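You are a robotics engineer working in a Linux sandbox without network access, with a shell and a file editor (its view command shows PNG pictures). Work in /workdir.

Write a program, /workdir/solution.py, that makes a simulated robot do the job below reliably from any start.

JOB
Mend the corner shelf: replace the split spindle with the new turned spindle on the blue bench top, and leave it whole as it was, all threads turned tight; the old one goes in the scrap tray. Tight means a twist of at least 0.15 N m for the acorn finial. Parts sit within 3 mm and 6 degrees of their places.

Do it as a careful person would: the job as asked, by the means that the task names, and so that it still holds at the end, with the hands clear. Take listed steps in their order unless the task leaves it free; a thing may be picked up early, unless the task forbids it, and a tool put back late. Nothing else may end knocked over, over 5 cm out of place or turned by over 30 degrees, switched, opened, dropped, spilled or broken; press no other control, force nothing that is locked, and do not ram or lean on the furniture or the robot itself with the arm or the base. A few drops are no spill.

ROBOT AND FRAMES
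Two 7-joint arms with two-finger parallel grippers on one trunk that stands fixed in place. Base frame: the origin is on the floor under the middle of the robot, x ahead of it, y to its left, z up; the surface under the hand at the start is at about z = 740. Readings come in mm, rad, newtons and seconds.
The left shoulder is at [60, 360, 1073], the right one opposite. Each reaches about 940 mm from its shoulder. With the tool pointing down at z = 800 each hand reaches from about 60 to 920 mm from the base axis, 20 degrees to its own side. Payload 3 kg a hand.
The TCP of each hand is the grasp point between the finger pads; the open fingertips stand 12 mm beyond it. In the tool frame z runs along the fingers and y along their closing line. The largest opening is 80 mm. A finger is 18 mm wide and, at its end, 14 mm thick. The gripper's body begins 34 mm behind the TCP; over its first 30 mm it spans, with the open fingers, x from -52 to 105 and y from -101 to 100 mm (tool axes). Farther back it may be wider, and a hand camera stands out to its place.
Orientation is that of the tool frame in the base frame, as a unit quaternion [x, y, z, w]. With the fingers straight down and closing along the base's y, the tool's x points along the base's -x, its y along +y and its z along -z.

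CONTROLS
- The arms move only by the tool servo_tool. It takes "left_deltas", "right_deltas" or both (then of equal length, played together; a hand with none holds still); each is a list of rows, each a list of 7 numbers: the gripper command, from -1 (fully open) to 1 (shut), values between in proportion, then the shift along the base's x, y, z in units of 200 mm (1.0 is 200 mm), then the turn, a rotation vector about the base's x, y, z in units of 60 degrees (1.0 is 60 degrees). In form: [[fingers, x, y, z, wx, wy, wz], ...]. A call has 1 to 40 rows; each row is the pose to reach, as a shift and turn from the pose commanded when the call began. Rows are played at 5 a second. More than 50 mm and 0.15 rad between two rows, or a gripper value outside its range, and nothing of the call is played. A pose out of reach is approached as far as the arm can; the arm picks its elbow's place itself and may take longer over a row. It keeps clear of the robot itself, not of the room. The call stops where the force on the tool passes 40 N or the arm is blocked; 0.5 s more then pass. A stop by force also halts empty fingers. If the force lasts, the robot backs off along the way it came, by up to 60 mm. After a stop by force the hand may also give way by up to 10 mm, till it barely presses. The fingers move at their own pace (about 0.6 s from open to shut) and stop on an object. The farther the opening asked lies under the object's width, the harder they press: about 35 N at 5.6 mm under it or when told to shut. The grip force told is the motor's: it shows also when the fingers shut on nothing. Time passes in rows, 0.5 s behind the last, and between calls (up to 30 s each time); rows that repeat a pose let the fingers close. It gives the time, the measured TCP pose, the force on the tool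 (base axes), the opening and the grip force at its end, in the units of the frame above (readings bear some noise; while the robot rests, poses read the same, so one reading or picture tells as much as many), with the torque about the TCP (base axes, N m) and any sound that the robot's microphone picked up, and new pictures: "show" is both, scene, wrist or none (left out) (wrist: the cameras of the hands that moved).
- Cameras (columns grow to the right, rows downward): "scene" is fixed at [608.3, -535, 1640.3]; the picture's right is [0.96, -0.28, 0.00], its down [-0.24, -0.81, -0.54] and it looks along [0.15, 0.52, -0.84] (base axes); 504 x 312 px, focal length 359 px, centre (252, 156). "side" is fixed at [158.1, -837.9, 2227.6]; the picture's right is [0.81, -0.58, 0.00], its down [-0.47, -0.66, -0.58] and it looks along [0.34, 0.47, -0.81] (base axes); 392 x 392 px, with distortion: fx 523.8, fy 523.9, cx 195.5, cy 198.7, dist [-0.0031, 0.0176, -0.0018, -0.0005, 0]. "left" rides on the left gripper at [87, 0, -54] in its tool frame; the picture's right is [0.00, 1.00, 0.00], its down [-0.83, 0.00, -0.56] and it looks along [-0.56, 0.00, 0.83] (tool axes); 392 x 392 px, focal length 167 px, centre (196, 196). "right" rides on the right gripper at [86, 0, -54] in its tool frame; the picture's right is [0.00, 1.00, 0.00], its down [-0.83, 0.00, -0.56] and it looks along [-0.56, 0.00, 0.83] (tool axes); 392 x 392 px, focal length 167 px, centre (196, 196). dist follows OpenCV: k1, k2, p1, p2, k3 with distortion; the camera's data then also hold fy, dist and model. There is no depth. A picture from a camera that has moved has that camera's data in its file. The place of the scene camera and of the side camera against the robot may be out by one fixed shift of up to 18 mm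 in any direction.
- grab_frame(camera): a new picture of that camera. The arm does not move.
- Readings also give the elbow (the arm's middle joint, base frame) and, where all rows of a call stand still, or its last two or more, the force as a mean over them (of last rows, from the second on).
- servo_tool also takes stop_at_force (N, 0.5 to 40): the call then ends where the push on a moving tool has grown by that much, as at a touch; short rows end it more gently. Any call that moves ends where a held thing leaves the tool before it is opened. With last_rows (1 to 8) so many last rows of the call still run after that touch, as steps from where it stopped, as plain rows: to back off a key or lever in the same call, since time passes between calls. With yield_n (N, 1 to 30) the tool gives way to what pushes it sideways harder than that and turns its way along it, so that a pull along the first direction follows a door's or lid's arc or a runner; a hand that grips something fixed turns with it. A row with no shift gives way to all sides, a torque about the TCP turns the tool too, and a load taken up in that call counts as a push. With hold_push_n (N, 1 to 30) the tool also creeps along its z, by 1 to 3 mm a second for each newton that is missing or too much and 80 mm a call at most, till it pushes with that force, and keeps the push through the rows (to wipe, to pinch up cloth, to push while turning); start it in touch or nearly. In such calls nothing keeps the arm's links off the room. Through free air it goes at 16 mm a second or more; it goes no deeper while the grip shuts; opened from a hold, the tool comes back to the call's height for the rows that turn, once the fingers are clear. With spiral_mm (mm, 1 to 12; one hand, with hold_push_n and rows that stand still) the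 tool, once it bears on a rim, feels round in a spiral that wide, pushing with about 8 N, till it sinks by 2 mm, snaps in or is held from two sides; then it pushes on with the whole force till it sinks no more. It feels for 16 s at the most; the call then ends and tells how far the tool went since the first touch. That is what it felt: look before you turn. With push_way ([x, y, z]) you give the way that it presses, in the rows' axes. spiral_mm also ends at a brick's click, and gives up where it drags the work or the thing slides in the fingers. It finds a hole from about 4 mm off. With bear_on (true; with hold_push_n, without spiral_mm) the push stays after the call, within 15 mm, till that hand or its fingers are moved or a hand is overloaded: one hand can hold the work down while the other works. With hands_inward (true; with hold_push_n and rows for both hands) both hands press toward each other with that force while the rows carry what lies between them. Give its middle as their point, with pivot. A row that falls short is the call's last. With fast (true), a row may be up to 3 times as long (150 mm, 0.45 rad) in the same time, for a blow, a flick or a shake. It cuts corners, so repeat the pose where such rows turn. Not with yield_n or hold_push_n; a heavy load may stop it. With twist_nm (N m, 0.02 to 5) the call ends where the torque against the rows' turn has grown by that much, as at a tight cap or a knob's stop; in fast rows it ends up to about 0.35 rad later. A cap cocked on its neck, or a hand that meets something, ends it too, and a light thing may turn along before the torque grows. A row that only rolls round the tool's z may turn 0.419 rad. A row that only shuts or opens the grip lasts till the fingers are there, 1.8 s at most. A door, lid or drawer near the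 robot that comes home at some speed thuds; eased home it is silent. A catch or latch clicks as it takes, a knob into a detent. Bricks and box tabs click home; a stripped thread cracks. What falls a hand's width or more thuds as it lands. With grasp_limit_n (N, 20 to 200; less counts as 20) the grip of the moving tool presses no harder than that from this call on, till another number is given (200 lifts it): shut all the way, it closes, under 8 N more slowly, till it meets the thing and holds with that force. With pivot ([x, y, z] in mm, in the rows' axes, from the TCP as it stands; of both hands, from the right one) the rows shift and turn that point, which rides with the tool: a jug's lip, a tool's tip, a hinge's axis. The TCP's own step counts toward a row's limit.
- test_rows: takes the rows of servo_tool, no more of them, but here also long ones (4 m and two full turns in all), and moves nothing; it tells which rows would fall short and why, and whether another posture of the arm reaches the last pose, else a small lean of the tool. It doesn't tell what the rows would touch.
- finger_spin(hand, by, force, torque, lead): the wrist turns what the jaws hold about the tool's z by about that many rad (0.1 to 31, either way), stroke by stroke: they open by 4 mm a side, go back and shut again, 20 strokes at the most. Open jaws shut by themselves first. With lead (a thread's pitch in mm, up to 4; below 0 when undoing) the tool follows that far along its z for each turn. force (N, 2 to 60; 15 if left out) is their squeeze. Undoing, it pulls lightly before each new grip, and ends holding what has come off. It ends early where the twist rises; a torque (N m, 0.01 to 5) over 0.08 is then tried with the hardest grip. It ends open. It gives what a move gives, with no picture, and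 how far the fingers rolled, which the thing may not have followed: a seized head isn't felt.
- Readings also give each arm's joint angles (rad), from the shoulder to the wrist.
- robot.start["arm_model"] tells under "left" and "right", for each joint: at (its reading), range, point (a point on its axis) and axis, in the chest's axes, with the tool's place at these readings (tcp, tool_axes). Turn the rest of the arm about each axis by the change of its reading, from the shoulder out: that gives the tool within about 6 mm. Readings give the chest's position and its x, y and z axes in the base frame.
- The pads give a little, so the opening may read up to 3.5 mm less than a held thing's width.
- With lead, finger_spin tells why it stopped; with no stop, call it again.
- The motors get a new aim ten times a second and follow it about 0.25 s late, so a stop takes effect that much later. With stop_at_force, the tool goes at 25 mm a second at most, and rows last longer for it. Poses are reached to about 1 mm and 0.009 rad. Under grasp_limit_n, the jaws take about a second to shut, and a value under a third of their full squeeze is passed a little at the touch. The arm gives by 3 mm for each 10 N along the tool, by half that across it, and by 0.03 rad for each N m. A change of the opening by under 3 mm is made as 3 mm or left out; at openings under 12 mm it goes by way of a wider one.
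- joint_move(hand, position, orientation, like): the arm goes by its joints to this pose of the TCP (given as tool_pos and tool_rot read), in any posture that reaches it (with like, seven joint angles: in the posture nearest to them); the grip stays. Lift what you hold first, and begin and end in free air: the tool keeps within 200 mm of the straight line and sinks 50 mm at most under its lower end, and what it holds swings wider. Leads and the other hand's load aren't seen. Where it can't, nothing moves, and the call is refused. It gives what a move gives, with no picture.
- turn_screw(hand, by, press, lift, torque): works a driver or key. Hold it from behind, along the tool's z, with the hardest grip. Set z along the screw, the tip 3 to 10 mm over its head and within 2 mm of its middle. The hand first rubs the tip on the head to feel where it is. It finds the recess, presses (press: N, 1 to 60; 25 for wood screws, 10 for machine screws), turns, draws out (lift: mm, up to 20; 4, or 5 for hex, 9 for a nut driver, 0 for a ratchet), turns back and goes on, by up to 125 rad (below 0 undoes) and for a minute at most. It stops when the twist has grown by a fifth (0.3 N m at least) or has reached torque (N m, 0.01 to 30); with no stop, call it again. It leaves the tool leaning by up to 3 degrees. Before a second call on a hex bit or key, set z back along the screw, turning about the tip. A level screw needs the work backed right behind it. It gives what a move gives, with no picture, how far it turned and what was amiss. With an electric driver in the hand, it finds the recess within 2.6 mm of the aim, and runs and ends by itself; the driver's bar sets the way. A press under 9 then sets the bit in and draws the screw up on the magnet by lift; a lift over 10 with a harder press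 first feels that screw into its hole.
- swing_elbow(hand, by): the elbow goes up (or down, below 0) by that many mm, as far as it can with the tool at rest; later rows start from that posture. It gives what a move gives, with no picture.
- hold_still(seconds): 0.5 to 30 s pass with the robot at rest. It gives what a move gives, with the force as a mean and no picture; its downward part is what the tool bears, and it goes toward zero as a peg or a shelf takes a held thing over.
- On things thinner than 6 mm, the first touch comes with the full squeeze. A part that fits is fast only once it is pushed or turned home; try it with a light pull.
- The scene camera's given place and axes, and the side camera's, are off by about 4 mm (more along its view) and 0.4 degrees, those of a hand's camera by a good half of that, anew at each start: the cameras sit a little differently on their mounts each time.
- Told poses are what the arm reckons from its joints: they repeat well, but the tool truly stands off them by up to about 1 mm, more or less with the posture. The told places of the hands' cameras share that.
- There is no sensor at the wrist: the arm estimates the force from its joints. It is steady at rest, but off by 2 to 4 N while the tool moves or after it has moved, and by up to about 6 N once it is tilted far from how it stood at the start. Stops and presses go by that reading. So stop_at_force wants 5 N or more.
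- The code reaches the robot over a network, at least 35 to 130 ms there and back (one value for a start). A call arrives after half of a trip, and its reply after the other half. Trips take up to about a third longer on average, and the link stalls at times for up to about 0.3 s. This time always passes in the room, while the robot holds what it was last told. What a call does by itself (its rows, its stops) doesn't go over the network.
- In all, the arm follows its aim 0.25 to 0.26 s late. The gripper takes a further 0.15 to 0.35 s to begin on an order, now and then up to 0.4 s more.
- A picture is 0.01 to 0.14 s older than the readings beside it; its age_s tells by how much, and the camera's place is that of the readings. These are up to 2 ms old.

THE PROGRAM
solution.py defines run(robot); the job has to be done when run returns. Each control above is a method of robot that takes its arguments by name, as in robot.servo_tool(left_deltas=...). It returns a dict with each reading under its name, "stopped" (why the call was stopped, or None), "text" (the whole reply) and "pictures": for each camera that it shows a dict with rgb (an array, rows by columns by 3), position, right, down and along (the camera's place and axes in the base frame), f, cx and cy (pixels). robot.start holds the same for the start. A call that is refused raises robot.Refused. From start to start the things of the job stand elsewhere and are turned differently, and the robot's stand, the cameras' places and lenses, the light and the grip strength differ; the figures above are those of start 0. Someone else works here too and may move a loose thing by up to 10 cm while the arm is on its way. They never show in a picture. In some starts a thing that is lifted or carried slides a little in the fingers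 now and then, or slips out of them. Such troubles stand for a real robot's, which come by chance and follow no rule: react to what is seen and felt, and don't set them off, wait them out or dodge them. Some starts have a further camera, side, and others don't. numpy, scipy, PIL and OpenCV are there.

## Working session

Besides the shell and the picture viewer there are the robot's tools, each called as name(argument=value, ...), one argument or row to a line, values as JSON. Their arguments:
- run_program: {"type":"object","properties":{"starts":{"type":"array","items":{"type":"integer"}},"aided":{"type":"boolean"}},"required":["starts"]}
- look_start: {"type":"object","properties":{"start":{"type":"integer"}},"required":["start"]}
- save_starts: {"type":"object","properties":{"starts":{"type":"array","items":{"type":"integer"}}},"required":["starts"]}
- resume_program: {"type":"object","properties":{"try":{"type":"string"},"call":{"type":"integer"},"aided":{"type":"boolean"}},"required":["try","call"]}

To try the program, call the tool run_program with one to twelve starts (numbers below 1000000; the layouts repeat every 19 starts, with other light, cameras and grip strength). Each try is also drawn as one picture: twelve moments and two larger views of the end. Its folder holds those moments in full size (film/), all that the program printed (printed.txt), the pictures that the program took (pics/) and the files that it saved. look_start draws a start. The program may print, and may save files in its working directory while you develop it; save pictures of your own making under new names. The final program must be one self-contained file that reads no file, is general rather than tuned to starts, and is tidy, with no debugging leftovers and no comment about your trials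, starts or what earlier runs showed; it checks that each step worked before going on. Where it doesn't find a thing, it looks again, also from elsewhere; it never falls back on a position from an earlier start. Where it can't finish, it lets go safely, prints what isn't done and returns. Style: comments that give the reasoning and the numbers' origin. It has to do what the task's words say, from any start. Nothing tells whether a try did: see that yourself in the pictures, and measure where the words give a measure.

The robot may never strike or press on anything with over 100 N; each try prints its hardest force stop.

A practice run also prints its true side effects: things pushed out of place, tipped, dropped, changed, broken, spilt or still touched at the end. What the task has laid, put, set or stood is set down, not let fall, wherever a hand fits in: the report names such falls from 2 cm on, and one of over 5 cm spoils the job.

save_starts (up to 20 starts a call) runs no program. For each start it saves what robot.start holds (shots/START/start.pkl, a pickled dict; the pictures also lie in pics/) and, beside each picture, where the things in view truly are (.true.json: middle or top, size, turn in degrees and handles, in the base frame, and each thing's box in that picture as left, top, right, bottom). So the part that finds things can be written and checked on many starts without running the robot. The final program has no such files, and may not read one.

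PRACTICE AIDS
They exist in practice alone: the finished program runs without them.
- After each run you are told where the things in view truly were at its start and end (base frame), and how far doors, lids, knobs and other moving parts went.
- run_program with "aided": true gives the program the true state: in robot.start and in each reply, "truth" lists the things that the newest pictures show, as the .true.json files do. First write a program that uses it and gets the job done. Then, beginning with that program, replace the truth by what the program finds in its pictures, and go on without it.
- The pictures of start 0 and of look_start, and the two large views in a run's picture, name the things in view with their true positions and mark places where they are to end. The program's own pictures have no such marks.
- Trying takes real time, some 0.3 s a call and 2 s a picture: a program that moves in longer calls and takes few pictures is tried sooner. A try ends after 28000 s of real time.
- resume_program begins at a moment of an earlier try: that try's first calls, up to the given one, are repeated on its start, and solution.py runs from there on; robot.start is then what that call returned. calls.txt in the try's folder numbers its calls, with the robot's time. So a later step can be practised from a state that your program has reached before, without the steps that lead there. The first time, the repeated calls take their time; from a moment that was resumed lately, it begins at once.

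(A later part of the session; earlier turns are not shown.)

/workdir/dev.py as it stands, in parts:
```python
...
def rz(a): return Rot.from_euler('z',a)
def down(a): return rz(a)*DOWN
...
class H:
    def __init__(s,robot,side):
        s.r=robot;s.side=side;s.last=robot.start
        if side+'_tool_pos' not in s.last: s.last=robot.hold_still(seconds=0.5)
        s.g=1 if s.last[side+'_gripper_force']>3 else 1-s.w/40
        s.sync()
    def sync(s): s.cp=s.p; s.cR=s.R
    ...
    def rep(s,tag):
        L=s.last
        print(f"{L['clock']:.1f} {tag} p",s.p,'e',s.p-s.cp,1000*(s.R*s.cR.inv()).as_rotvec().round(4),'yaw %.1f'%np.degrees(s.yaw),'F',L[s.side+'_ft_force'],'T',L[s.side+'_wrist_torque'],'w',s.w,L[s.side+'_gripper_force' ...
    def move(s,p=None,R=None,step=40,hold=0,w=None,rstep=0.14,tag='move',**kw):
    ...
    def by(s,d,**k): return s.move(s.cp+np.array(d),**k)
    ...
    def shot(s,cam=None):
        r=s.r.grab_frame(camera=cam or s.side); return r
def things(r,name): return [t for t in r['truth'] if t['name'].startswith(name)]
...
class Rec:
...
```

run_program(
  starts=[0,2,3,4,5,6,7,10,13,14,15,17],
  aided=true,
)

```text
start 0: the program ran to its end; ended at 15 s after 10 calls; force stops 0; side effects: none; picture: runs/006_start0/film.png
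truly, at the start (base frame, mm): galleried corner shelf middle [727.0, -126.0, 793.0], turned 96.0 degrees; turned spindle middle [833.0, -167.0, 790.0], turned 96.0 degrees; turned spindle middle [715.0, -360.0, 789.0], turned -90.0 degrees; turned spindle middle [823.0, -69.0, 790.0], turned 96.0 degrees; turned spindle middle [790.0, -221.0, 790.0], turned 96.0 degrees; turned spindle middle [741.0, -226.0, 790.0], turned 96.0 degrees; turned spindle middle [692.0, -231.0, 790.0], turned 96.0 degrees; lower gallery rail middle [828.0, -116.0, 829.0], turned 96.0 degrees; upper gallery rail middle [739.0, -226.0, 829.0], turned -174.0 degrees; acorn finial middle [839.0, -216.0, 857.0], turned 96.0 degrees; acorn finial middle [818.0, -20.0, 857.0], turned 96.0 degrees; acorn finial middle [643.0, -237.0, 857.0], turned 96.0 degrees; split spindle middle [828.0, -118.0, 790.0], turned 96.0 degrees; scrap tray top [715.0, 230.0, 744.0], turned -90.0 degrees; scrap tray middle [715.0, 230.0, 757.0], turned -90.0 degrees
truly, at the end (base frame, mm): galleried corner shelf middle [727.0, -126.0, 793.0], turned 96.0 degrees; turned spindle middle [833.0, -167.0, 790.0], turned 96.0 degrees; turned spindle middle [715.0, -360.0, 789.0], turned -90.0 degrees; turned spindle middle [823.0, -69.0, 790.0], turned 96.0 degrees; turned spindle middle [790.0, -221.0, 790.0], turned 96.0 degrees; turned spindle middle [741.0, -226.0, 790.0], turned 96.0 degrees; turned spindle middle [692.0, -231.0, 790.0], turned 96.0 degrees; lower gallery rail middle [828.0, -116.0, 829.0], turned 96.0 degrees; upper gallery rail middle [739.0, -226.0, 829.0], turned -174.0 degrees; acorn finial middle [839.0, -216.0, 857.0], turned 96.0 degrees; acorn finial middle [818.0, -20.0, 857.0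], turned 96.0 degrees; acorn finial middle [643.0, -237.0, 857.0], turned 96.0 degrees; split spindle middle [828.0, -118.0, 790.0], turned 96.0 degrees; scrap tray top [715.0, 230.0, 744.0], turned -90.0 degrees; scrap tray middle [715.0, 230.0, 757.0], turned -90.0 degrees; shelf leaflet middle [1052.0, -239.0, 873.0], turned -96.0 degrees
1.7 move p [ 559.4 -149.7 1120.2] e [-0.6  0.3  0.2] [0. 0. 0.] yaw 0.0 F [-0.8, -0.7, 0.3] T [0.1, -0.13, 0.11] w 79.9 0.1  
       galleried corner shelf [727.0, -126.0, 793.0] 96.0 0 [740.0, 845.0] 
5.6 move p [ 722.4 -140.5  960. ] e [-0.03 -0.21  0.  ] [3.2 2.4 0.5] yaw -107.7 F [-0.9, -0.5, 0.1] T [-0.08, -0.08, 0.02] w 79.9 0.1  
       shelf leaflet [1052.0, -239.0, 873.0] -96.0 0 [740.0, 1005.0] 
8.4 move p [ 738.7 -135.4  930. ] e [0.04 0.04 0.  ] [ 1.3  3.8 -2.7] yaw -39.2 F [0.2, -0.8, 0.0] T [-0.16, 0.23, 0.07] w 79.9 0.0  
       shelf leaflet [1052.0, -239.0, 873.0] -96.0 0 [740.0, 1005.0] 
11.2 move p [ 740.  -118.8  959.9] e [-0.02 -0.24 -0.1 ] [-0.5  1.9  0.7] yaw 29.8 F [0.4, -0.6, -0.9] T [-0.1, 0.09, -0.12] w 79.9 0.0  
       shelf leaflet [1052.0, -239.0, 873.0] -96.0 0 [740.0, 1005.0] 
14.6 move p [ 719.  -112.6  960.2] e [-0.18  0.6   0.2 ] [-3.7 -2.5 -4.4] yaw 121.2 F [0.6, -0.8, 0.8] T [0.13, 0.2, 0.11] w 79.9 0.1  
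       shelf leaflet [1052.0, -239.0, 873.0] -96.0 0 [740.0, 1005.0] 
8.48534631729126 Thu Dec 24 08:27:46 2026

start 2: the program ran to its end; ended at 13 s after 10 calls; force stops 0; side effects: none; picture: runs/006_start2/film.png
truly, at the start (base frame, mm): galleried corner shelf middle [675.0, -81.0, 793.0], turned -176.0 degrees; turned spindle middle [720.0, 23.0, 790.0], turned -176.0 degrees; turned spindle middle [615.0, -260.0, 789.0], turned -90.0 degrees; turned spindle middle [622.0, 17.0, 790.0], turned -176.0 degrees; turned spindle middle [773.0, -22.0, 790.0], turned -176.0 degrees; turned spindle middle [776.0, -72.0, 790.0], turned -176.0 degrees; turned spindle middle [779.0, -121.0, 790.0], turned -176.0 degrees; lower gallery rail middle [669.0, 20.0, 829.0], turned -176.0 degrees; upper gallery rail middle [776.0, -74.0, 829.0], turned -86.0 degrees; acorn finial middle [769.0, 27.0, 857.0], turned -176.0 degrees; acorn finial middle [573.0, 14.0, 857.0], turned -176.0 degrees; acorn finial middle [782.0, -170.0, 857.0], turned -176.0 degrees; split spindle middle [671.0, 20.0, 790.0], turned -176.0 degrees; scrap tray top [620.0, 154.0, 744.0], turned -20.0 degrees; scrap tray middle [620.0, 154.0, 757.0], turned -20.0 degrees
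truly, at the end (base frame, mm): galleried corner shelf middle [675.0, -81.0, 793.0], turned -176.0 degrees; turned spindle middle [720.0, 23.0, 790.0], turned -176.0 degrees; turned spindle middle [615.0, -260.0, 789.0], turned -90.0 degrees; turned spindle middle [622.0, 17.0, 790.0], turned -176.0 degrees; turned spindle middle [773.0, -22.0, 790.0], turned -176.0 degrees; turned spindle middle [776.0, -72.0, 790.0], turned -176.0 degrees; turned spindle middle [779.0, -121.0, 790.0], turned -176.0 degrees; lower gallery rail middle [669.0, 20.0, 829.0], turned -176.0 degrees; upper gallery rail middle [776.0, -74.0, 829.0], turned -86.0 degrees; acorn finial middle [769.0, 27.0, 857.0], turned -176.0 degrees; acorn finial middle [573.0, 14.0, 857.0], turned -176.0 degrees; acorn finial middle [782.0, -170.0, 857.0], turned -176.0 degrees; split spindle middle [671.0, 20.0, 790.0], turned -176.0 degrees; scrap tray top [620.0, 154.0, 744.0], turned -20.0 degrees; scrap tray middle [620.0, 154.0, 757.0], turned -20.0 degrees; shelf leaflet middle [977.0, -34.0, 873.0], turned -89.0 degrees
1.2 move p [ 559.6 -150.  1119.8] e [-0.4  0.  -0.2] [-2.  0.  2.] yaw 0.1 F [-0.4, -0.7, 1.3] T [0.11, -0.15, -0.11] w 80.0 0.0  
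       galleried corner shelf [675.0, -81.0, 793.0] -176.0 0 [740.0, 845.0] 
3.6 move p [689.  -86.1 959.4] e [-0.12 -0.03 -0.6 ] [-4.3 -1.3 -2.9] yaw -19.9 F [0.4, 0.0, 2.4] T [0.29, 0.1, -0.06] w 80.0 0.0  
       shelf leaflet [977.0, -34.0, 873.0] -89.0 0 [740.0, 1005.0] 
6.6 move p [685.1 -69.9 930.1] e [ 0.26 -0.22  0.1 ] [ 4.5 -0.2 -1.3] yaw 48.9 F [0.5, -0.2, 2.2] T [0.18, 0.06, -0.18] w 80.0 0.0  
       shelf leaflet [977.0, -34.0, 873.0] -89.0 0 [740.0, 1005.0] 
9.6 move p [668.  -67.9 960.3] e [-0.01 -0.17  0.3 ] [ 5.5  1.4 -0.3] yaw 117.7 F [1.2, -0.8, 0.8] T [0.21, 0.03, -0.17] w 80.0 0.1  
       shelf leaflet [977.0, -34.0, 873.0] -89.0 0 [740.0, 1005.0] 
13.1 move p [661.6 -88.5 959.9] e [-0.34 -0.13 -0.1 ] [ 1.9  0.5 -2.3] yaw -150.7 F [0.6, 0.2, 1.9] T [0.13, 0.25, -0.08] w 80.0 0.0  
       shelf leaflet [977.0, -34.0, 873.0] -89.0 0 [740.0, 1005.0] 
16.06380605697632 Thu Dec 24 08:26:50 2026

start 3: the program crashed; ended at 0 s after 1 calls; force stops 0; side effects: none; picture: runs/006_start3/film.png
truly, at the start (base frame, mm): galleried corner shelf middle [466.0, 11.0, 793.0], turned 163.0 degrees; turned spindle middle [546.0, 92.0, 790.0], turned 163.0 degrees; turned spindle middle [615.0, -260.0, 789.0], turned -90.0 degrees; turned spindle middle [452.0, 121.0, 790.0], turned 163.0 degrees; turned spindle middle [578.0, 31.0, 790.0], turned 163.0 degrees; turned spindle middle [564.0, -16.0, 790.0], turned 163.0 degrees; turned spindle middle [549.0, -64.0, 790.0], turned 163.0 degrees; lower gallery rail middle [497.0, 107.0, 829.0], turned 163.0 degrees; upper gallery rail middle [563.0, -18.0, 829.0], turned -107.0 degrees; acorn finial middle [593.0, 78.0, 857.0], turned 163.0 degrees; acorn finial middle [405.0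, 136.0, 857.0], turned 163.0 degrees; acorn finial middle [535.0, -111.0, 857.0], turned 163.0 degrees; split spindle middle [499.0, 107.0, 790.0], turned 163.0 degrees; scrap tray top [615.0, 330.0, 744.0], turned -90.0 degrees; scrap tray middle [615.0, 330.0, 757.0], turned -90.0 degrees
truly, at the end (base frame, mm): galleried corner shelf middle [466.0, 11.0, 793.0], turned 163.0 degrees; turned spindle middle [546.0, 92.0, 790.0], turned 163.0 degrees; turned spindle middle [615.0, -260.0, 789.0], turned -90.0 degrees; turned spindle middle [452.0, 121.0, 790.0], turned 163.0 degrees; turned spindle middle [578.0, 31.0, 790.0], turned 163.0 degrees; turned spindle middle [564.0, -16.0, 790.0], turned 163.0 degrees; turned spindle middle [549.0, -64.0, 790.0], turned 163.0 degrees; lower gallery rail middle [497.0, 107.0, 829.0], turned 163.0 degrees; upper gallery rail middle [563.0, -18.0, 829.0], turned -107.0 degrees; acorn finial middle [593.0, 78.0, 857.0], turned 163.0 degrees; acorn finial middle [405.0, 136.0, 857.0], turned 163.0 degrees; acorn finial middle [535.0, -111.0, 857.0], turned 163.0 degrees; split spindle middle [499.0, 107.0, 790.0], turned 163.0 degrees; scrap tray top [615.0, 330.0, 744.0], turned -90.0 degrees; scrap tray middle [615.0, 330.0, 757.0], turned -90.0 degrees
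Traceback (most recent call last):
  File "solution.py", line 8, in run
    h.move([560,-150,1120],down(0),hold=1); r=h.shot()
    ~~~~~~^^^^^^^^^^^^^^^^^^^^^^^^^^^^^^^^
  File "/workdir/dev.py", line 35, in move
    s.last=s.r.servo_tool(**{s.side+'_deltas':rows},**kw)
           ~~~~~~~~~~~~~~^^^^^^^^^^^^^^^^^^^^^^^^^^^^^^^^
  File "/workdir/dev.py", line 63, in f
    v=getattr(s._r,n)(**k); s._put(n,k,v); return v
Refused: -1.0025 is not a number from -1 to 1

start 4: the program ran to its end; ended at 14 s after 10 calls; force stops 0; side effects: none; picture: runs/006_start4/film.png
truly, at the start (base frame, mm): galleried corner shelf middle [654.0, -129.0, 793.0], turned 105.0 degrees; turned spindle middle [766.0, -153.0, 790.0], turned 105.0 degrees; turned spindle middle [665.0, -310.0, 789.0], turned -90.0 degrees; turned spindle middle [740.0, -58.0, 790.0], turned 105.0 degrees; turned spindle middle [731.0, -213.0, 790.0], turned 105.0 degrees; turned spindle middle [683.0, -226.0, 790.0], turned 105.0 degrees; turned spindle middle [636.0, -239.0, 790.0], turned 105.0 degrees; lower gallery rail middle [752.0, -104.0, 829.0], turned 105.0 degrees; upper gallery rail middle [681.0, -227.0, 829.0], turned -165.0 degrees; acorn finial middle [778.0, -201.0, 857.0], turned 105.0 degrees; acorn finial middle [727.0, -10.0, 857.0], turned 105.0 degrees; acorn finial middle [588.0, -252.0, 857.0], turned 105.0 degrees; split spindle middle [753.0, -105.0, 790.0], turned 105.0 degrees; scrap tray top [665.0, 280.0, 744.0], turned -90.0 degrees; scrap tray middle [665.0, 280.0, 757.0], turned -90.0 degrees
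truly, at the end (base frame, mm): galleried corner shelf middle [654.0, -129.0, 793.0], turned 105.0 degrees; turned spindle middle [766.0, -153.0, 790.0], turned 105.0 degrees; turned spindle middle [665.0, -310.0, 789.0], turned -90.0 degrees; turned spindle middle [740.0, -58.0, 790.0], turned 105.0 degrees; turned spindle middle [731.0, -213.0, 790.0], turned 105.0 degrees; turned spindle middle [683.0, -226.0, 790.0], turned 105.0 degrees; turned spindle middle [636.0, -239.0, 790.0], turned 105.0 degrees; lower gallery rail middle [752.0, -104.0, 829.0], turned 105.0 degrees; upper gallery rail middle [681.0, -227.0, 829.0], turned -165.0 degrees; acorn finial middle [778.0, -201.0, 857.0], turned 105.0 degrees; acorn finial middle [727.0, -10.0, 857.0], turned 105.0 degrees; acorn finial middle [588.0, -252.0, 857.0], turned 105.0 degrees; split spindle middle [753.0, -105.0, 790.0], turned 105.0 degrees; scrap tray top [665.0, 280.0, 744.0], turned -90.0 degrees; shelf leaflet middle [992.0, -100.0, 873.0], turned -95.0 degrees; scrap tray middle [665.0, 280.0, 757.0], turned -90.0 degrees
1.8 move p [ 559.8 -150.  1119.9] e [-0.2  0.  -0.1] [-2.  2.  2.] yaw 0.1 F [-1.7, 0.5, 0.7] T [-0.11, -0.34, -0.28] w 79.9 0.0  
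       galleried corner shelf [654.0, -129.0, 793.0] 105.0 0 [740.0, 845.0] 
5.4 move p [ 651.5 -143.6  959.6] e [-0.22  0.23 -0.4 ] [ 4.1 -1.7 -0.1] yaw -98.8 F [0.4, 1.3, 0.2] T [-0.14, 0.01, -0.11] w 79.9 0.1  
       shelf leaflet [992.0, -100.0, 873.0] -95.0 0 [740.0, 1005.0] 
8.2 move p [ 666.6 -136.4  929.7] e [-0.39  0.1  -0.3 ] [ 3.   3.3 -4.7] yaw -30.3 F [-1.7, 1.3, 0.6] T [-0.02, -0.33, -0.17] w 79.9 0.1  
       shelf leaflet [992.0, -100.0, 873.0] -95.0 0 [740.0, 1005.0] 
11.0 move p [ 665.7 -119.9  959.5] e [ 0.   -0.29 -0.5 ] [-3.8 -1.3 -3.8] yaw 38.5 F [-0.2, 0.1, 0.7] T [-0.04, -0.19, -0.06] w 79.9 0.0  
       shelf leaflet [992.0, -100.0, 873.0] -95.0 0 [740.0, 1005.0] 
14.4 move p [ 643.8 -117.6  959.4] e [-0.47 -0.02 -0.6 ] [-0.1  4.5 -4. ] yaw 130.2 F [-0.4, 1.2, 0.4] T [-0.05, -0.23, -0.06] w 79.9 0.1  
       shelf leaflet [992.0, -100.0, 873.0] -95.0 0 [740.0, 1005.0] 
8.67443585395813 Thu Dec 24 08:27:45 2026

start 5: the program ran to its end; ended at 13 s after 10 calls; force stops 0; side effects: none; picture: runs/006_start5/film.png
truly, at the start (base frame, mm): galleried corner shelf middle [618.0, -115.0, 793.0], turned 162.0 degrees; turned spindle middle [699.0, -35.0, 790.0], turned 162.0 degrees; turned spindle middle [615.0, -360.0, 789.0], turned -90.0 degrees; turned spindle middle [605.0, -4.0, 790.0], turned 162.0 degrees; turned spindle middle [731.0, -97.0, 790.0], turned 162.0 degrees; turned spindle middle [715.0, -143.0, 790.0], turned 162.0 degrees; turned spindle middle [700.0, -190.0, 790.0], turned 162.0 degrees; lower gallery rail middle [650.0, -19.0, 829.0], turned 162.0 degrees; upper gallery rail middle [715.0, -145.0, 829.0], turned -108.0 degrees; acorn finial middle [746.0, -50.0, 857.0], turned 162.0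 degrees; acorn finial middle [558.0, 11.0, 857.0], turned 162.0 degrees; acorn finial middle [685.0, -237.0, 857.0], turned 162.0 degrees; split spindle middle [652.0, -19.0, 790.0], turned 162.0 degrees; scrap tray top [615.0, 230.0, 744.0], turned -90.0 degrees; scrap tray middle [615.0, 230.0, 757.0], turned -90.0 degrees; shelf leaflet middle [888.0, -193.0, 873.0], turned -89.0 degrees
truly, at the end (base frame, mm): galleried corner shelf middle [618.0, -115.0, 793.0], turned 162.0 degrees; turned spindle middle [699.0, -35.0, 790.0], turned 162.0 degrees; turned spindle middle [615.0, -360.0, 789.0], turned -90.0 degrees; turned spindle middle [605.0, -4.0, 790.0], turned 162.0 degrees; turned spindle middle [731.0, -97.0, 790.0], turned 162.0 degrees; turned spindle middle [715.0, -143.0, 790.0], turned 162.0 degrees; turned spindle middle [700.0, -190.0, 790.0], turned 162.0 degrees; lower gallery rail middle [650.0, -19.0, 829.0], turned 162.0 degrees; upper gallery rail middle [715.0, -145.0, 829.0], turned -108.0 degrees; acorn finial middle [746.0, -50.0, 857.0], turned 162.0 degrees; acorn finial middle [558.0, 11.0, 857.0], turned 162.0 degrees; acorn finial middle [685.0, -237.0, 857.0], turned 162.0 degrees; split spindle middle [652.0, -19.0, 790.0], turned 162.0 degrees; scrap tray top [615.0, 230.0, 744.0], turned -90.0 degrees; shelf leaflet middle [888.0, -193.0, 873.0], turned -89.0 degrees; scrap tray middle [615.0, 230.0, 757.0], turned -90.0 degrees
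1.6 move p [ 560.3 -150.1 1120. ] e [ 0.3 -0.1  0. ] [0. 2. 0.] yaw 0.0 F [-0.2, -3.2, 0.8] T [0.18, 0.02, -0.1] w 80.0 0.1  
       shelf leaflet [888.0, -193.0, 873.0] -89.0 0 [740.0, 1005.0] 
       galleried corner shelf [618.0, -115.0, 793.0] 162.0 0 [740.0, 845.0] 
3.9 move p [ 629.1 -124.6  959.6] e [-0.09  0.39 -0.4 ] [0. 0. 3.] yaw -41.6 F [1.1, -2.4, -0.2] T [0.36, 0.23, -0.01] w 80.0 0.1  
       shelf leaflet [888.0, -193.0, 873.0] -89.0 0 [740.0, 1005.0] 
6.8 move p [ 631.2 -108.1  930.4] e [-0.17  0.09  0.4 ] [-4.8  3.   1.3] yaw 27.1 F [1.4, -3.0, 0.7] T [0.26, 0.15, -0.25] w 80.0 0.0  
       shelf leaflet [888.0, -193.0, 873.0] -89.0 0 [740.0, 1005.0] 
9.7 move p [ 616.2 -100.1  959.7] e [-0.3  -0.02 -0.3 ] [-2.8 -0.1  1.5] yaw 95.8 F [1.1, -1.7, -1.0] T [0.28, 0.29, -0.08] w 80.0 0.0  
       shelf leaflet [888.0, -193.0, 873.0] -89.0 0 [740.0, 1005.0] 
13.1 move p [ 603.  -116.9  959.7] e [-0.13  0.04 -0.3 ] [ 0.1 -2.  -1.6] yaw -172.7 F [2.9, -0.9, 1.4] T [0.12, 0.3, -0.08] w 80.0 0.1  
       shelf leaflet [888.0, -193.0, 873.0] -89.0 0 [740.0, 1005.0] 
12.448503017425537 Thu Dec 24 08:27:37 2026

start 6: the program ran to its end; ended at 13 s after 10 calls; force stops 0; side effects: none; picture: runs/006_start6/film.png
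truly, at the start (base frame, mm): galleried corner shelf middle [632.0, -158.0, 793.0], turned -176.0 degrees; turned spindle middle [676.0, -54.0, 790.0], turned -176.0 degrees; turned spindle middle [615.0, -310.0, 789.0], turned -90.0 degrees; turned spindle middle [578.0, -61.0, 790.0], turned -176.0 degrees; turned spindle middle [729.0, -100.0, 790.0], turned -176.0 degrees; turned spindle middle [732.0, -149.0, 790.0], turned -176.0 degrees; turned spindle middle [736.0, -198.0, 790.0], turned -176.0 degrees; lower gallery rail middle [625.0, -57.0, 829.0], turned -176.0 degrees; upper gallery rail middle [732.0, -151.0, 829.0], turned -86.0 degrees; acorn finial middle [725.0, -50.0, 857.0], turned -176.0 degrees; acorn finial middle [529.0, -64.0, 857.0], turned -176.0 degrees; acorn finial middle [739.0, -247.0, 857.0], turned -176.0 degrees; split spindle middle [627.0, -57.0, 790.0], turned -176.0 degrees; scrap tray top [630.0, 94.0, 744.0], turned -151.0 degrees; scrap tray middle [630.0, 94.0, 757.0], turned -151.0 degrees
truly, at the end (base frame, mm): galleried corner shelf middle [632.0, -158.0, 793.0], turned -176.0 degrees; turned spindle middle [676.0, -54.0, 790.0], turned -176.0 degrees; turned spindle middle [615.0, -310.0, 789.0], turned -90.0 degrees; turned spindle middle [578.0, -61.0, 790.0], turned -176.0 degrees; turned spindle middle [729.0, -100.0, 790.0], turned -176.0 degrees; turned spindle middle [732.0, -149.0, 790.0], turned -176.0 degrees; turned spindle middle [736.0, -198.0, 790.0], turned -176.0 degrees; lower gallery rail middle [625.0, -57.0, 829.0], turned -176.0 degrees; upper gallery rail middle [732.0, -151.0, 829.0], turned -86.0 degrees; acorn finial middle [725.0, -50.0, 857.0], turned -176.0 degrees; acorn finial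 middle [529.0, -64.0, 857.0], turned -176.0 degrees; acorn finial middle [739.0, -247.0, 857.0], turned -176.0 degrees; split spindle middle [627.0, -57.0, 790.0], turned -176.0 degrees; scrap tray top [630.0, 94.0, 744.0], turned -151.0 degrees; scrap tray middle [630.0, 94.0, 757.0], turned -151.0 degrees; shelf leaflet middle [932.0, -116.0, 873.0], turned -80.0 degrees
1.6 move p [ 559.4 -150.2 1120.1] e [-0.6 -0.2  0.1] [0. 0. 2.] yaw 0.1 F [-0.3, -1.8, 0.3] T [0.21, 0.05, 0.1] w 79.9 0.0  
       galleried corner shelf [632.0, -158.0, 793.0] -176.0 0 [740.0, 845.0] 
3.6 move p [ 646.1 -163.1  959.6] e [-0.02 -0.03 -0.4 ] [0.3 2.  1. ] yaw -19.7 F [0.1, -0.4, 1.3] T [-0.06, -0.03, 0.11] w 79.9 0.0  
       shelf leaflet [932.0, -116.0, 873.0] -80.0 0 [740.0, 1005.0] 
6.4 move p [ 641.9 -146.7  930.2] e [ 0.06 -0.02  0.2 ] [1.8 0.8 0.5] yaw 49.0 F [0.7, -0.5, 1.0] T [0.0, 0.08, 0.12] w 79.9 0.0  
       shelf leaflet [932.0, -116.0, 873.0] -80.0 0 [740.0, 1005.0] 
9.2 move p [ 625.1 -144.9  960.5] e [ 0.09 -0.17  0.5 ] [ 1.   1.7 -0.3] yaw 117.7 F [0.5, 0.1, 0.5] T [-0.06, 0.04, -0.07] w 79.9 0.1  
       shelf leaflet [932.0, -116.0, 873.0] -80.0 0 [740.0, 1005.0] 
12.6 move p [ 618.2 -165.6  960. ] e [-0.74 -0.23  0.  ] [ 1.  -3.9  2. ] yaw -150.5 F [0.9, 0.4, 1.9] T [-0.01, 0.23, 0.04] w 79.9 0.1  
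       shelf leaflet [932.0, -116.0, 873.0] -80.0 0 [740.0, 1005.0] 
14.753512859344482 Thu Dec 24 08:26:54 2026

start 7: the program ran to its end; ended at 17 s after 10 calls; force stops 0; side effects: none; picture: runs/006_start7/film.png
truly, at the start (base frame, mm): galleried corner shelf middle [471.0, 4.0, 793.0], turned 104.0 degrees; turned spindle middle [582.0, -22.0, 790.0], turned 104.0 degrees; turned spindle middle [615.0, -260.0, 789.0], turned -90.0 degrees; turned spindle middle [558.0, 74.0, 790.0], turned 104.0 degrees; turned spindle middle [546.0, -81.0, 790.0], turned 104.0 degrees; turned spindle middle [499.0, -94.0, 790.0], turned 104.0 degrees; turned spindle middle [451.0, -106.0, 790.0], turned 104.0 degrees; lower gallery rail middle [569.0, 28.0, 829.0], turned 104.0 degrees; upper gallery rail middle [497.0, -94.0, 829.0], turned -166.0 degrees; acorn finial middle [594.0, -69.0, 857.0], turned 104.0 degrees; acorn finial middle [546.0, 122.0, 857.0], turned 104.0 degrees; acorn finial middle [403.0, -118.0, 857.0], turned 104.0 degrees; split spindle middle [570.0, 26.0, 790.0], turned 104.0 degrees; scrap tray top [761.0, 138.0, 744.0], turned -93.0 degrees
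truly, at the end (base frame, mm): galleried corner shelf middle [471.0, 4.0, 793.0], turned 104.0 degrees; turned spindle middle [582.0, -22.0, 790.0], turned 104.0 degrees; turned spindle middle [615.0, -260.0, 789.0], turned -90.0 degrees; turned spindle middle [558.0, 74.0, 790.0], turned 104.0 degrees; turned spindle middle [546.0, -81.0, 790.0], turned 104.0 degrees; turned spindle middle [499.0, -94.0, 790.0], turned 104.0 degrees; turned spindle middle [451.0, -106.0, 790.0], turned 104.0 degrees; lower gallery rail middle [569.0, 28.0, 829.0], turned 104.0 degrees; upper gallery rail middle [497.0, -94.0, 829.0], turned -166.0 degrees; acorn finial middle [594.0, -69.0, 857.0], turned 104.0 degrees; acorn finial middle [546.0, 122.0, 857.0], turned 104.0 degrees; acorn finial middle [403.0, -118.0, 857.0], turned 104.0 degrees; split spindle middle [570.0, 26.0, 790.0], turned 104.0 degrees; scrap tray top [761.0, 138.0, 744.0], turned -93.0 degrees; scrap tray middle [761.0, 138.0, 757.0], turned -93.0 degrees
1.8 move p [ 560.1 -149.7 1120.1] e [0.1 0.3 0.1] [-2.  0. -2.] yaw -0.1 F [-0.6, -0.7, 0.6] T [0.07, -0.12, 0.08] w 80.0 0.1  
       galleried corner shelf [471.0, 4.0, 793.0] 104.0 0 [740.0, 845.0] 
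7.5 move p [468.  -11.  959.5] e [-0.46 -0.22 -0.5 ] [ 4.3  1.  -1.1] yaw -99.8 F [-1.1, -0.2, 0.5] T [0.02, -0.15, 0.16] w 80.0 0.1  
10.3 move p [483.6  -3.7 929.4] e [-0.26  0.03 -0.6 ] [2.5 1.4 2.6] yaw -30.9 F [-0.3, -0.7, 0.9] T [0.06, -0.03, 0.17] w 80.0 0.1  
13.1 move p [483.3  13.1 960. ] e [ 0.44 -0.08  0.  ] [ 3.1  3.2 -3.4] yaw 37.6 F [-1.1, -0.7, -0.2] T [0.01, -0.06, 0.04] w 80.0 0.1  
16.5 move p [461.5  15.7 959.8] e [ 0.03  0.11 -0.2 ] [-5.4  2.6  2.7] yaw 129.6 F [-1.0, -0.6, -0.1] T [0.04, -0.14, 0.15] w 80.0 0.0  
11.201270580291748 Thu Dec 24 08:27:41 2026

start 10: the program crashed; ended at 0 s after 1 calls; force stops 0; side effects: none; picture: runs/006_start10/film.png
truly, at the start (base frame, mm): galleried corner shelf middle [506.0, -24.0, 793.0], turned -147.0 degrees; turned spindle middle [494.0, 89.0, 790.0], turned -147.0 degrees; turned spindle middle [665.0, -310.0, 789.0], turned -90.0 degrees; turned spindle middle [412.0, 35.0, 790.0], turned -147.0 degrees; turned spindle middle [563.0, 74.0, 790.0], turned -147.0 degrees; turned spindle middle [590.0, 33.0, 790.0], turned -147.0 degrees; turned spindle middle [617.0, -8.0, 790.0], turned -147.0 degrees; lower gallery rail middle [451.0, 61.0, 829.0], turned -147.0 degrees; upper gallery rail middle [591.0, 31.0, 829.0], turned -57.0 degrees; acorn finial middle [536.0, 116.0, 857.0], turned -147.0 degrees; acorn finial middle [371.0, 8.0, 857.0], turned -147.0 degrees; acorn finial middle [643.0, -49.0, 857.0], turned -147.0 degrees; split spindle middle [453.0, 62.0, 790.0], turned -147.0 degrees; scrap tray top [809.0, 50.0, 744.0], turned 36.0 degrees
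truly, at the end (base frame, mm): galleried corner shelf middle [506.0, -24.0, 793.0], turned -147.0 degrees; turned spindle middle [494.0, 89.0, 790.0], turned -147.0 degrees; turned spindle middle [665.0, -310.0, 789.0], turned -90.0 degrees; turned spindle middle [412.0, 35.0, 790.0], turned -147.0 degrees; turned spindle middle [563.0, 74.0, 790.0], turned -147.0 degrees; turned spindle middle [590.0, 33.0, 790.0], turned -147.0 degrees; turned spindle middle [617.0, -8.0, 790.0], turned -147.0 degrees; lower gallery rail middle [451.0, 61.0, 829.0], turned -147.0 degrees; upper gallery rail middle [591.0, 31.0, 829.0], turned -57.0 degrees; acorn finial middle [536.0, 116.0, 857.0], turned -147.0 degrees; acorn finial middle [371.0, 8.0, 857.0], turned -147.0 degrees; acorn finial middle [643.0, -49.0, 857.0], turned -147.0 degrees; split spindle middle [453.0, 62.0, 790.0], turned -147.0 degrees; scrap tray top [809.0, 50.0, 744.0], turned 36.0 degrees
Traceback (most recent call last):
  File "solution.py", line 8, in run
    h.move([560,-150,1120],down(0),hold=1); r=h.shot()
    ~~~~~~^^^^^^^^^^^^^^^^^^^^^^^^^^^^^^^^
  File "/workdir/dev.py", line 35, in move
    s.last=s.r.servo_tool(**{s.side+'_deltas':rows},**kw)
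           ~~~~~~~~~~~~~~^^^^^^^^^^^^^^^^^^^^^^^^^^^^^^^^
  File "/workdir/dev.py", line 63, in f
    v=getattr(s._r,n)(**k); s._put(n,k,v); return v
Refused: -1.005 is not a number from -1 to 1

start 13: the program ran to its end; ended at 14 s after 10 calls; force stops 0; side effects: none; picture: runs/006_start13/film.png
truly, at the start (base frame, mm): galleried corner shelf middle [510.0, -259.0, 793.0], turned 158.0 degrees; turned spindle middle [596.0, -185.0, 790.0], turned 158.0 degrees; turned spindle middle [615.0, -460.0, 789.0], turned -90.0 degrees; turned spindle middle [505.0, -147.0, 790.0], turned 158.0 degrees; turned spindle middle [623.0, -249.0, 790.0], turned 158.0 degrees; turned spindle middle [604.0, -295.0, 790.0], turned 158.0 degrees; turned spindle middle [586.0, -340.0, 790.0], turned 158.0 degrees; lower gallery rail middle [549.0, -165.0, 829.0], turned 158.0 degrees; upper gallery rail middle [604.0, -297.0, 829.0], turned -112.0 degrees; acorn finial middle [642.0, -204.0, 857.0], turned 158.0 degrees; acorn finial middle [460.0, -129.0, 857.0], turned 158.0 degrees; acorn finial middle [567.0, -386.0, 857.0], turned 158.0 degrees; split spindle middle [551.0, -166.0, 790.0], turned 158.0 degrees; scrap tray top [615.0, 130.0, 744.0], turned -90.0 degrees; scrap tray middle [615.0, 130.0, 757.0], turned -90.0 degrees
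truly, at the end (base frame, mm): galleried corner shelf middle [510.0, -259.0, 793.0], turned 158.0 degrees; turned spindle middle [596.0, -185.0, 790.0], turned 158.0 degrees; turned spindle middle [615.0, -460.0, 789.0], turned -90.0 degrees; turned spindle middle [505.0, -147.0, 790.0], turned 158.0 degrees; turned spindle middle [623.0, -249.0, 790.0], turned 158.0 degrees; turned spindle middle [604.0, -295.0, 790.0], turned 158.0 degrees; turned spindle middle [586.0, -340.0, 790.0], turned 158.0 degrees; lower gallery rail middle [549.0, -165.0, 829.0], turned 158.0 degrees; upper gallery rail middle [604.0, -297.0, 829.0], turned -112.0 degrees; acorn finial middle [642.0, -204.0, 857.0], turned 158.0 degrees; acorn finial middle [460.0, -129.0, 857.0], turned 158.0 degrees; acorn finial middle [567.0, -386.0, 857.0], turned 158.0 degrees; split spindle middle [551.0, -166.0, 790.0], turned 158.0 degrees; scrap tray top [615.0, 130.0, 744.0], turned -90.0 degrees; scrap tray middle [615.0, 130.0, 757.0], turned -90.0 degrees; shelf leaflet middle [873.0, -259.0, 873.0], turned -91.0 degrees
2.6 move p [ 559.7 -149.9 1119.6] e [-0.3  0.1 -0.4] [-2.  0.  0.] yaw 0.0 F [0.3, -0.8, 0.4] T [0.07, -0.26, 0.24] w 80.0 0.1  
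       shelf leaflet [873.0, -259.0, 873.0] -91.0 0 [740.0, 1005.0] 
       galleried corner shelf [510.0, -259.0, 793.0] 158.0 0 [740.0, 845.0] 
4.9 move p [ 520.2 -269.9  959.9] e [-0.27 -0.15 -0.1 ] [3.4 2.9 1.9] yaw -45.6 F [0.9, -0.2, -1.0] T [-0.04, -0.08, 0.15] w 80.0 0.1  
       shelf leaflet [873.0, -259.0, 873.0] -91.0 0 [740.0, 1005.0] 
7.7 move p [ 523.8 -253.6  929.7] e [-0.01 -0.46 -0.3 ] [ 1.2  4.3 -0.8] yaw 23.0 F [-0.1, 0.7, -1.4] T [-0.11, -0.31, 0.16] w 80.0 0.0  
       shelf leaflet [873.0, -259.0, 873.0] -91.0 0 [740.0, 1005.0] 
10.6 move p [ 509.2 -244.3  959.8] e [-0.34 -0.29 -0.2 ] [-2.8 -0.   0.5] yaw 91.8 F [1.9, 1.2, -0.4] T [-0.04, 0.05, 0.03] w 80.0 0.0  
       shelf leaflet [873.0, -259.0, 873.0] -91.0 0 [740.0, 1005.0] 
14.0 move p [ 494.4 -260.5  959.9] e [-0.63 -0.6  -0.1 ] [ 2.1 -3.9  2.1] yaw -176.4 F [1.8, -2.7, -2.1] T [0.37, 0.05, 0.22] w 80.0 0.1  
       shelf leaflet [873.0, -259.0, 873.0] -91.0 0 [740.0, 1005.0] 
15.587113618850708 Thu Dec 24 08:27:31 2026

start 14: the program ran to its end; ended at 13 s after 10 calls; force stops 0; side effects: none; picture: runs/006_start14/film.png
truly, at the start (base frame, mm): galleried corner shelf middle [639.0, 49.0, 793.0], turned 134.0 degrees; turned spindle middle [748.0, 82.0, 790.0], turned 134.0 degrees; turned spindle middle [615.0, -260.0, 789.0], turned -90.0 degrees; turned spindle middle [679.0, 153.0, 790.0], turned 134.0 degrees; turned spindle middle [747.0, 13.0, 790.0], turned 134.0 degrees; turned spindle middle [712.0, -22.0, 790.0], turned 134.0 degrees; turned spindle middle [676.0, -56.0, 790.0], turned 134.0 degrees; lower gallery rail middle [712.0, 119.0, 829.0], turned 134.0 degrees; upper gallery rail middle [710.0, -23.0, 829.0], turned -136.0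 degrees; acorn finial middle [782.0, 47.0, 857.0], turned 134.0 degrees; acorn finial middle [645.0, 188.0, 857.0], turned 134.0 degrees; acorn finial middle [641.0, -90.0, 857.0], turned 134.0 degrees; split spindle middle [714.0, 118.0, 790.0], turned 134.0 degrees; scrap tray top [615.0, 330.0, 744.0], turned -90.0 degrees; scrap tray middle [615.0, 330.0, 757.0], turned -90.0 degrees
truly, at the end (base frame, mm): galleried corner shelf middle [639.0, 49.0, 793.0], turned 134.0 degrees; turned spindle middle [748.0, 82.0, 790.0], turned 134.0 degrees; turned spindle middle [615.0, -260.0, 789.0], turned -90.0 degrees; turned spindle middle [679.0, 153.0, 790.0], turned 134.0 degrees; turned spindle middle [747.0, 13.0, 790.0], turned 134.0 degrees; turned spindle middle [712.0, -22.0, 790.0], turned 134.0 degrees; turned spindle middle [676.0, -56.0, 790.0], turned 134.0 degrees; lower gallery rail middle [712.0, 119.0, 829.0], turned 134.0 degrees; upper gallery rail middle [710.0, -23.0, 829.0], turned -136.0 degrees; acorn finial middle [782.0, 47.0, 857.0], turned 134.0 degrees; acorn finial middle [645.0, 188.0, 857.0], turned 134.0 degrees; acorn finial middle [641.0, -90.0, 857.0], turned 134.0 degrees; split spindle middle [714.0, 118.0, 790.0], turned 134.0 degrees; scrap tray top [615.0, 330.0, 744.0], turned -90.0 degrees; shelf leaflet middle [942.0, 31.0, 873.0], turned -94.0 degrees; scrap tray middle [615.0, 330.0, 757.0], turned -90.0 degrees
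1.4 move p [ 559.8 -150.5 1120. ] e [-0.2 -0.5  0. ] [ 2.  2. -2.] yaw -0.1 F [0.2, 0.4, 1.0] T [-0.02, -0.1, -0.01] w 80.0 0.0  
       galleried corner shelf [639.0, 49.0, 793.0] 134.0 0 [740.0, 845.0] 
4.2 move p [644.4  34.8 959.7] e [ 0.21 -0.13 -0.3 ] [-1.6  1.1  0.4] yaw -69.7 F [1.4, 0.3, 0.2] T [-0.07, 0.14, -0.02] w 80.0 0.0  
       shelf leaflet [942.0, 31.0, 873.0] -94.0 0 [740.0, 1005.0] 
7.0 move p [654.4  49.  929.7] e [ 0.4   0.26 -0.3 ] [-4.   0.  -4.5] yaw -1.3 F [0.3, -0.7, 0.6] T [-0.04, -0.06, -0.02] w 80.0 0.1  
       shelf leaflet [942.0, 31.0, 873.0] -94.0 0 [740.0, 1005.0] 
9.9 move p [644.4  62.4 959.6] e [-0.28 -0.48 -0.4 ] [ 0.   0.  -1.6] yaw 67.7 F [-0.3, 1.7, 0.6] T [-0.2, 0.0, -0.1] w 80.0 0.2  
       shelf leaflet [942.0, 31.0, 873.0] -94.0 0 [740.0, 1005.0] 
13.3 move p [624.9  54.  959.7] e [-0.06 -0.27 -0.3 ] [ 3.6 -2.7 -0.8] yaw 159.4 F [0.7, -0.6, 1.7] T [0.03, 0.04, -0.05] w 80.0 0.0  
       shelf leaflet [942.0, 31.0, 873.0] -94.0 0 [740.0, 1005.0] 
14.957391023635864 Thu Dec 24 08:27:28 2026

start 15: the program crashed; ended at 0 s after 1 calls; force stops 0; side effects: none; picture: runs/006_start15/film.png
truly, at the start (base frame, mm): galleried corner shelf middle [709.0, -65.0, 793.0], turned 69.0 degrees; turned spindle middle [784.0, -150.0, 790.0], turned 69.0 degrees; turned spindle middle [665.0, -310.0, 789.0], turned -90.0 degrees; turned spindle middle [820.0, -58.0, 790.0], turned 69.0 degrees; turned spindle middle [721.0, -178.0, 790.0], turned 69.0 degrees; turned spindle middle [675.0, -160.0, 790.0], turned 69.0 degrees; turned spindle middle [629.0, -142.0, 790.0], turned 69.0 degrees; lower gallery rail middle [803.0, -102.0, 829.0], turned 69.0 degrees; upper gallery rail middle [673.0,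 -159.0, 829.0], turned 159.0 degrees; acorn finial middle [766.0, -196.0, 857.0], turned 69.0 degrees; acorn finial middle [838.0, -12.0, 857.0], turned 69.0 degrees; acorn finial middle [583.0, -124.0, 857.0], turned 69.0 degrees; split spindle middle [802.0, -104.0, 790.0], turned 69.0 degrees; scrap tray top [665.0, 280.0, 744.0], turned -90.0 degrees; scrap tray middle [665.0, 280.0, 757.0], turned -90.0 degrees
truly, at the end (base frame, mm): galleried corner shelf middle [709.0, -65.0, 793.0], turned 69.0 degrees; turned spindle middle [784.0, -150.0, 790.0], turned 69.0 degrees; turned spindle middle [665.0, -310.0, 789.0], turned -90.0 degrees; turned spindle middle [820.0, -58.0, 790.0], turned 69.0 degrees; turned spindle middle [721.0, -178.0, 790.0], turned 69.0 degrees; turned spindle middle [675.0, -160.0, 790.0], turned 69.0 degrees; turned spindle middle [629.0, -142.0, 790.0], turned 69.0 degrees; lower gallery rail middle [803.0, -102.0, 829.0], turned 69.0 degrees; upper gallery rail middle [673.0, -159.0, 829.0], turned 159.0 degrees; acorn finial middle [766.0, -196.0, 857.0], turned 69.0 degrees; acorn finial middle [838.0, -12.0, 857.0], turned 69.0 degrees; acorn finial middle [583.0, -124.0, 857.0], turned 69.0 degrees; split spindle middle [802.0, -104.0, 790.0], turned 69.0 degrees; scrap tray top [665.0, 280.0, 744.0], turned -90.0 degrees; scrap tray middle [665.0, 280.0, 757.0], turned -90.0 degrees
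Traceback (most recent call last):
  File "solution.py", line 8, in run
    h.move([560,-150,1120],down(0),hold=1); r=h.shot()
    ~~~~~~^^^^^^^^^^^^^^^^^^^^^^^^^^^^^^^^
  File "/workdir/dev.py", line 35, in move
    s.last=s.r.servo_tool(**{s.side+'_deltas':rows},**kw)
           ~~~~~~~~~~~~~~^^^^^^^^^^^^^^^^^^^^^^^^^^^^^^^^
  File "/workdir/dev.py", line 63, in f
    v=getattr(s._r,n)(**k); s._put(n,k,v); return v
Refused: -1.0025 is not a number from -1 to 1

start 17: the program ran to its end; ended at 16 s after 10 calls; force stops 0; side effects: none; picture: runs/006_start17/film.png
truly, at the start (base frame, mm): galleried corner shelf middle [443.0, -137.0, 793.0], turned 87.0 degrees; turned spindle middle [541.0, -194.0, 790.0], turned 87.0 degrees; turned spindle middle [615.0, -360.0, 789.0], turned -90.0 degrees; turned spindle middle [546.0, -96.0, 790.0], turned 87.0 degrees; turned spindle middle [490.0, -241.0, 790.0], turned 87.0 degrees; turned spindle middle [440.0, -238.0, 790.0], turned 87.0 degrees; turned spindle middle [391.0, -236.0, 790.0], turned 87.0 degrees; lower gallery rail middle [544.0, -143.0, 829.0], turned 87.0 degrees; upper gallery rail middle [438.0, -238.0, 829.0], turned 177.0 degrees; acorn finial middle [539.0, -244.0, 857.0], turned 87.0 degrees; acorn finial middle [549.0, -47.0, 857.0], turned 87.0 degrees; acorn finial middle [342.0, -233.0, 857.0], turned 87.0 degrees; split spindle middle [544.0, -145.0, 790.0], turned 87.0 degrees; scrap tray top [648.0, 118.0, 744.0], turned 83.0 degrees
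truly, at the end (base frame, mm): galleried corner shelf middle [443.0, -137.0, 793.0], turned 87.0 degrees; turned spindle middle [541.0, -194.0, 790.0], turned 87.0 degrees; turned spindle middle [615.0, -360.0, 789.0], turned -90.0 degrees; turned spindle middle [546.0, -96.0, 790.0], turned 87.0 degrees; turned spindle middle [490.0, -241.0, 790.0], turned 87.0 degrees; turned spindle middle [440.0, -238.0, 790.0], turned 87.0 degrees; turned spindle middle [391.0, -236.0, 790.0], turned 87.0 degrees; lower gallery rail middle [544.0, -143.0, 829.0], turned 87.0 degrees; upper gallery rail middle [438.0, -238.0, 829.0], turned 177.0 degrees; acorn finial middle [539.0, -244.0, 857.0], turned 87.0 degrees; acorn finial middle [549.0, -47.0, 857.0], turned 87.0 degrees; acorn finial middle [342.0, -233.0, 857.0], turned 87.0 degrees; split spindle middle [544.0, -145.0, 790.0], turned 87.0 degrees; scrap tray top [648.0, 118.0, 744.0], turned 83.0 degrees; scrap tray middle [648.0, 118.0, 757.0], turned 83.0 degrees; shelf leaflet middle [863.0, -171.0, 873.0], turned -93.0 degrees
2.2 move p [ 559.8 -149.4 1119.8] e [-0.2  0.6 -0.2] [-2.  0.  0.] yaw 0.0 F [-0.1, -0.1, -2.5] T [-0.04, -0.13, 0.14] w 80.0 0.1  
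       shelf leaflet [863.0, -171.0, 873.0] -93.0 0 [740.0, 1005.0] 
       galleried corner shelf [443.0, -137.0, 793.0] 87.0 0 [740.0, 845.0] 
6.1 move p [ 463.8 -150.   996.4] e [27.55  0.39 36.4 ] [ -0.7  -2.8 469.8] yaw -89.8 F [1.5, 0.1, 0.0] T [-0.04, 0.19, 0.03] w 80.0 0.1  right hand out of reach, approached as far as the arm can: row 12 (row 12: the arm would meet the other arm; short by 6.0 mm and 0.052 rad)
       shelf leaflet [863.0, -171.0, 873.0] -93.0 0 [740.0, 1005.0] 
9.0 move p [ 481.4 -148.4  966.7] e [28.36 -0.25 36.7 ] [  5.5  -2.5 467.7] yaw -21.2 F [1.4, 1.6, 1.1] T [-0.06, 0.24, -0.14] w 80.0 0.1  
       shelf leaflet [863.0, -171.0, 873.0] -93.0 0 [740.0, 1005.0] 
12.6 move p [ 485.5 -132.2  996.8] e [28.47 -0.52 36.8 ] [  3.6   2.7 469.3] yaw 47.6 F [1.9, 0.4, 0.1] T [-0.09, 0.11, 0.0] w 80.0 0.1  
       shelf leaflet [863.0, -171.0, 873.0] -93.0 0 [740.0, 1005.0] 
16.1 move p [ 465.  -123.3  996.7] e [27.72 -0.17 36.7 ] [ -1.7   1.1 466.3] yaw 139.1 F [-0.7, -0.7, -0.1] T [0.16, -0.16, 0.0] w 80.0 0.1  
       shelf leaflet [863.0, -171.0, 873.0] -93.0 0 [740.0, 1005.0] 
19.33995819091797 Thu Dec 24 08:27:24 2026
```

```bash
cd /workdir; for d in runs/0*; do echo $d $(tail -1 $d/printed.txt | cut -c1-80) $(grep -m1 "  shelf leaf" $d/printed.txt| cut -c1-80); done
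```

```text
runs/002_start1 move [ 615. -360. 949.] err [-0.3 -0.9 -0.7] [0. 0. 0.] None 23.6
runs/003_start1 galleried corner shelf [556.0, -100.0, 796.0] 111.0 1 [740.0, 851.0]
runs/004_start1 187.89059782028198
runs/005_start1 308.9068524837494
runs/006_start0 8.48534631729126 Thu Dec 24 08:27:46 2026 shelf leaflet [1052.0, -239.0, 873.0] -96.0 0 [740.0, 1005.0]
runs/006_start10 Refused: -1.005 is not a number from -1 to 1
runs/006_start13 15.587113618850708 Thu Dec 24 08:27:31 2026 shelf leaflet [873.0, -259.0, 873.0] -91.0 0 [740.0, 1005.0]
runs/006_start14 14.957391023635864 Thu Dec 24 08:27:28 2026 shelf leaflet [942.0, 31.0, 873.0] -94.0 0 [740.0, 1005.0]
runs/006_start15 Refused: -1.0025 is not a number from -1 to 1
runs/006_start17 19.33995819091797 Thu Dec 24 08:27:24 2026 shelf leaflet [863.0, -171.0, 873.0] -93.0 0 [740.0, 1005.0]
runs/006_start2 16.06380605697632 Thu Dec 24 08:26:50 2026 shelf leaflet [977.0, -34.0, 873.0] -89.0 0 [740.0, 1005.0]
runs/006_start3 Refused: -1.0025 is not a number from -1 to 1
runs/006_start4 8.67443585395813 Thu Dec 24 08:27:45 2026 shelf leaflet [992.0, -100.0, 873.0] -95.0 0 [740.0, 1005.0]
runs/006_start5 12.448503017425537 Thu Dec 24 08:27:37 2026 shelf leaflet [888.0, -193.0, 873.0] -89.0 0 [740.0, 1005.0]
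runs/006_start6 14.753512859344482 Thu Dec 24 08:26:54 2026 shelf leaflet [932.0, -116.0, 873.0] -80.0 0 [740.0, 1005.0]
runs/006_start7 11.201270580291748 Thu Dec 24 08:27:41 2026
```

```bash
cd /workdir && sed -i 's/else 1-s.w\/40$/else max(-1,1-s.w\/40)/' dev.py && cat >> dev.py <<'E'
def quiet():
    import sys
    sys.stdout=open('out.txt','w',buffering=1)
def near(r,p,name='acorn'):
    t=min(things(r,name),key=lambda t:np.linalg.norm(np.array(t['centre'])-p)); g=(things(r,'gall') or [{}])[0]
    print('     ',name,t['centre'],t['yaw'],t['tilt'],t['foot_top_z'],g.get('centre'),g.get('yaw'),g.get('tilt'))
def rows(h,seq,tag='rows',**kw):
    "seq: (width, dz, dyaw)"
    R=[[float(np.clip(1-w/40,-1,1)),0,0,float(z/200),0,0,float(a/np.radians(60))] for w,z,a in seq]
    h.last=h.r.servo_tool(**{h.side+'_deltas':R},**kw)
    h.cp=h.cp+[0,0,seq[-1][1]]; h.cR=rz(seq[-1][2])*h.cR; h.g=R[-1][0]
    h.rep(tag)
    if h.last['stopped']: h.sync()
E
cat > solution.py <<'E'
import sys; sys.path.insert(0,'/workdir')
from dev import *
def run(robot):
    quiet(); t0=time.time()
    robot=Rec(robot)
    l=H(robot,'left'); l.move([400,450,1150])
    h=H(robot,'right')
    for f,park in zip([[508,-225,857.],[692,-154,857.],[620,30,857.]],[[420,-350],[420,-430],[420,-510]]):
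        f=np.array(f)
        h.move(f+[0,0,45],down(0),w=40,hold=1)
        q7=h.last['right_joint angles'][6]
        h.move(R=rz(-(1.93-q7))*h.cR,rstep=0.41)
        h.move(f+[0,0,1],hold=2)
        print(h.last['right_joint angles'])
        S=5.4; n=13
        for i in range(7):
            dz=S/2/np.pi
            seq=[(0,0,0)]+[(0,dz*k/n,S*k/n) for k in range(1,n+1)]+[(0,dz,S)]
            seq+=[(36,dz,S)]+[(36,dz,S*k/n) for k in range(n-1,-1,-1)]
            rows(h,seq,grasp_limit_n=200 if i==0 else 20)
        h.move(w=0,grasp_limit_n=200)
        h.move(h.cp+[0,0,0.3],R=rz(2.0)*h.cR,rstep=0.41)
        near(h.shot(),f)
        h.by([0,0,4],hold=1)
        h.by([0,0,45],hold=1)
        near(h.shot(),f)
        h.move([*park,900],down(0))
        h.move([*park,768])
        h.move([*park,758],stop_at_force=5,step=2)
        h.move(w=45)
        h.by([0,0,60]); near(h.shot(),h.p)
        h.move([*park,905])
        print(time.time()-t0)
E
```

```text
(no output)
```

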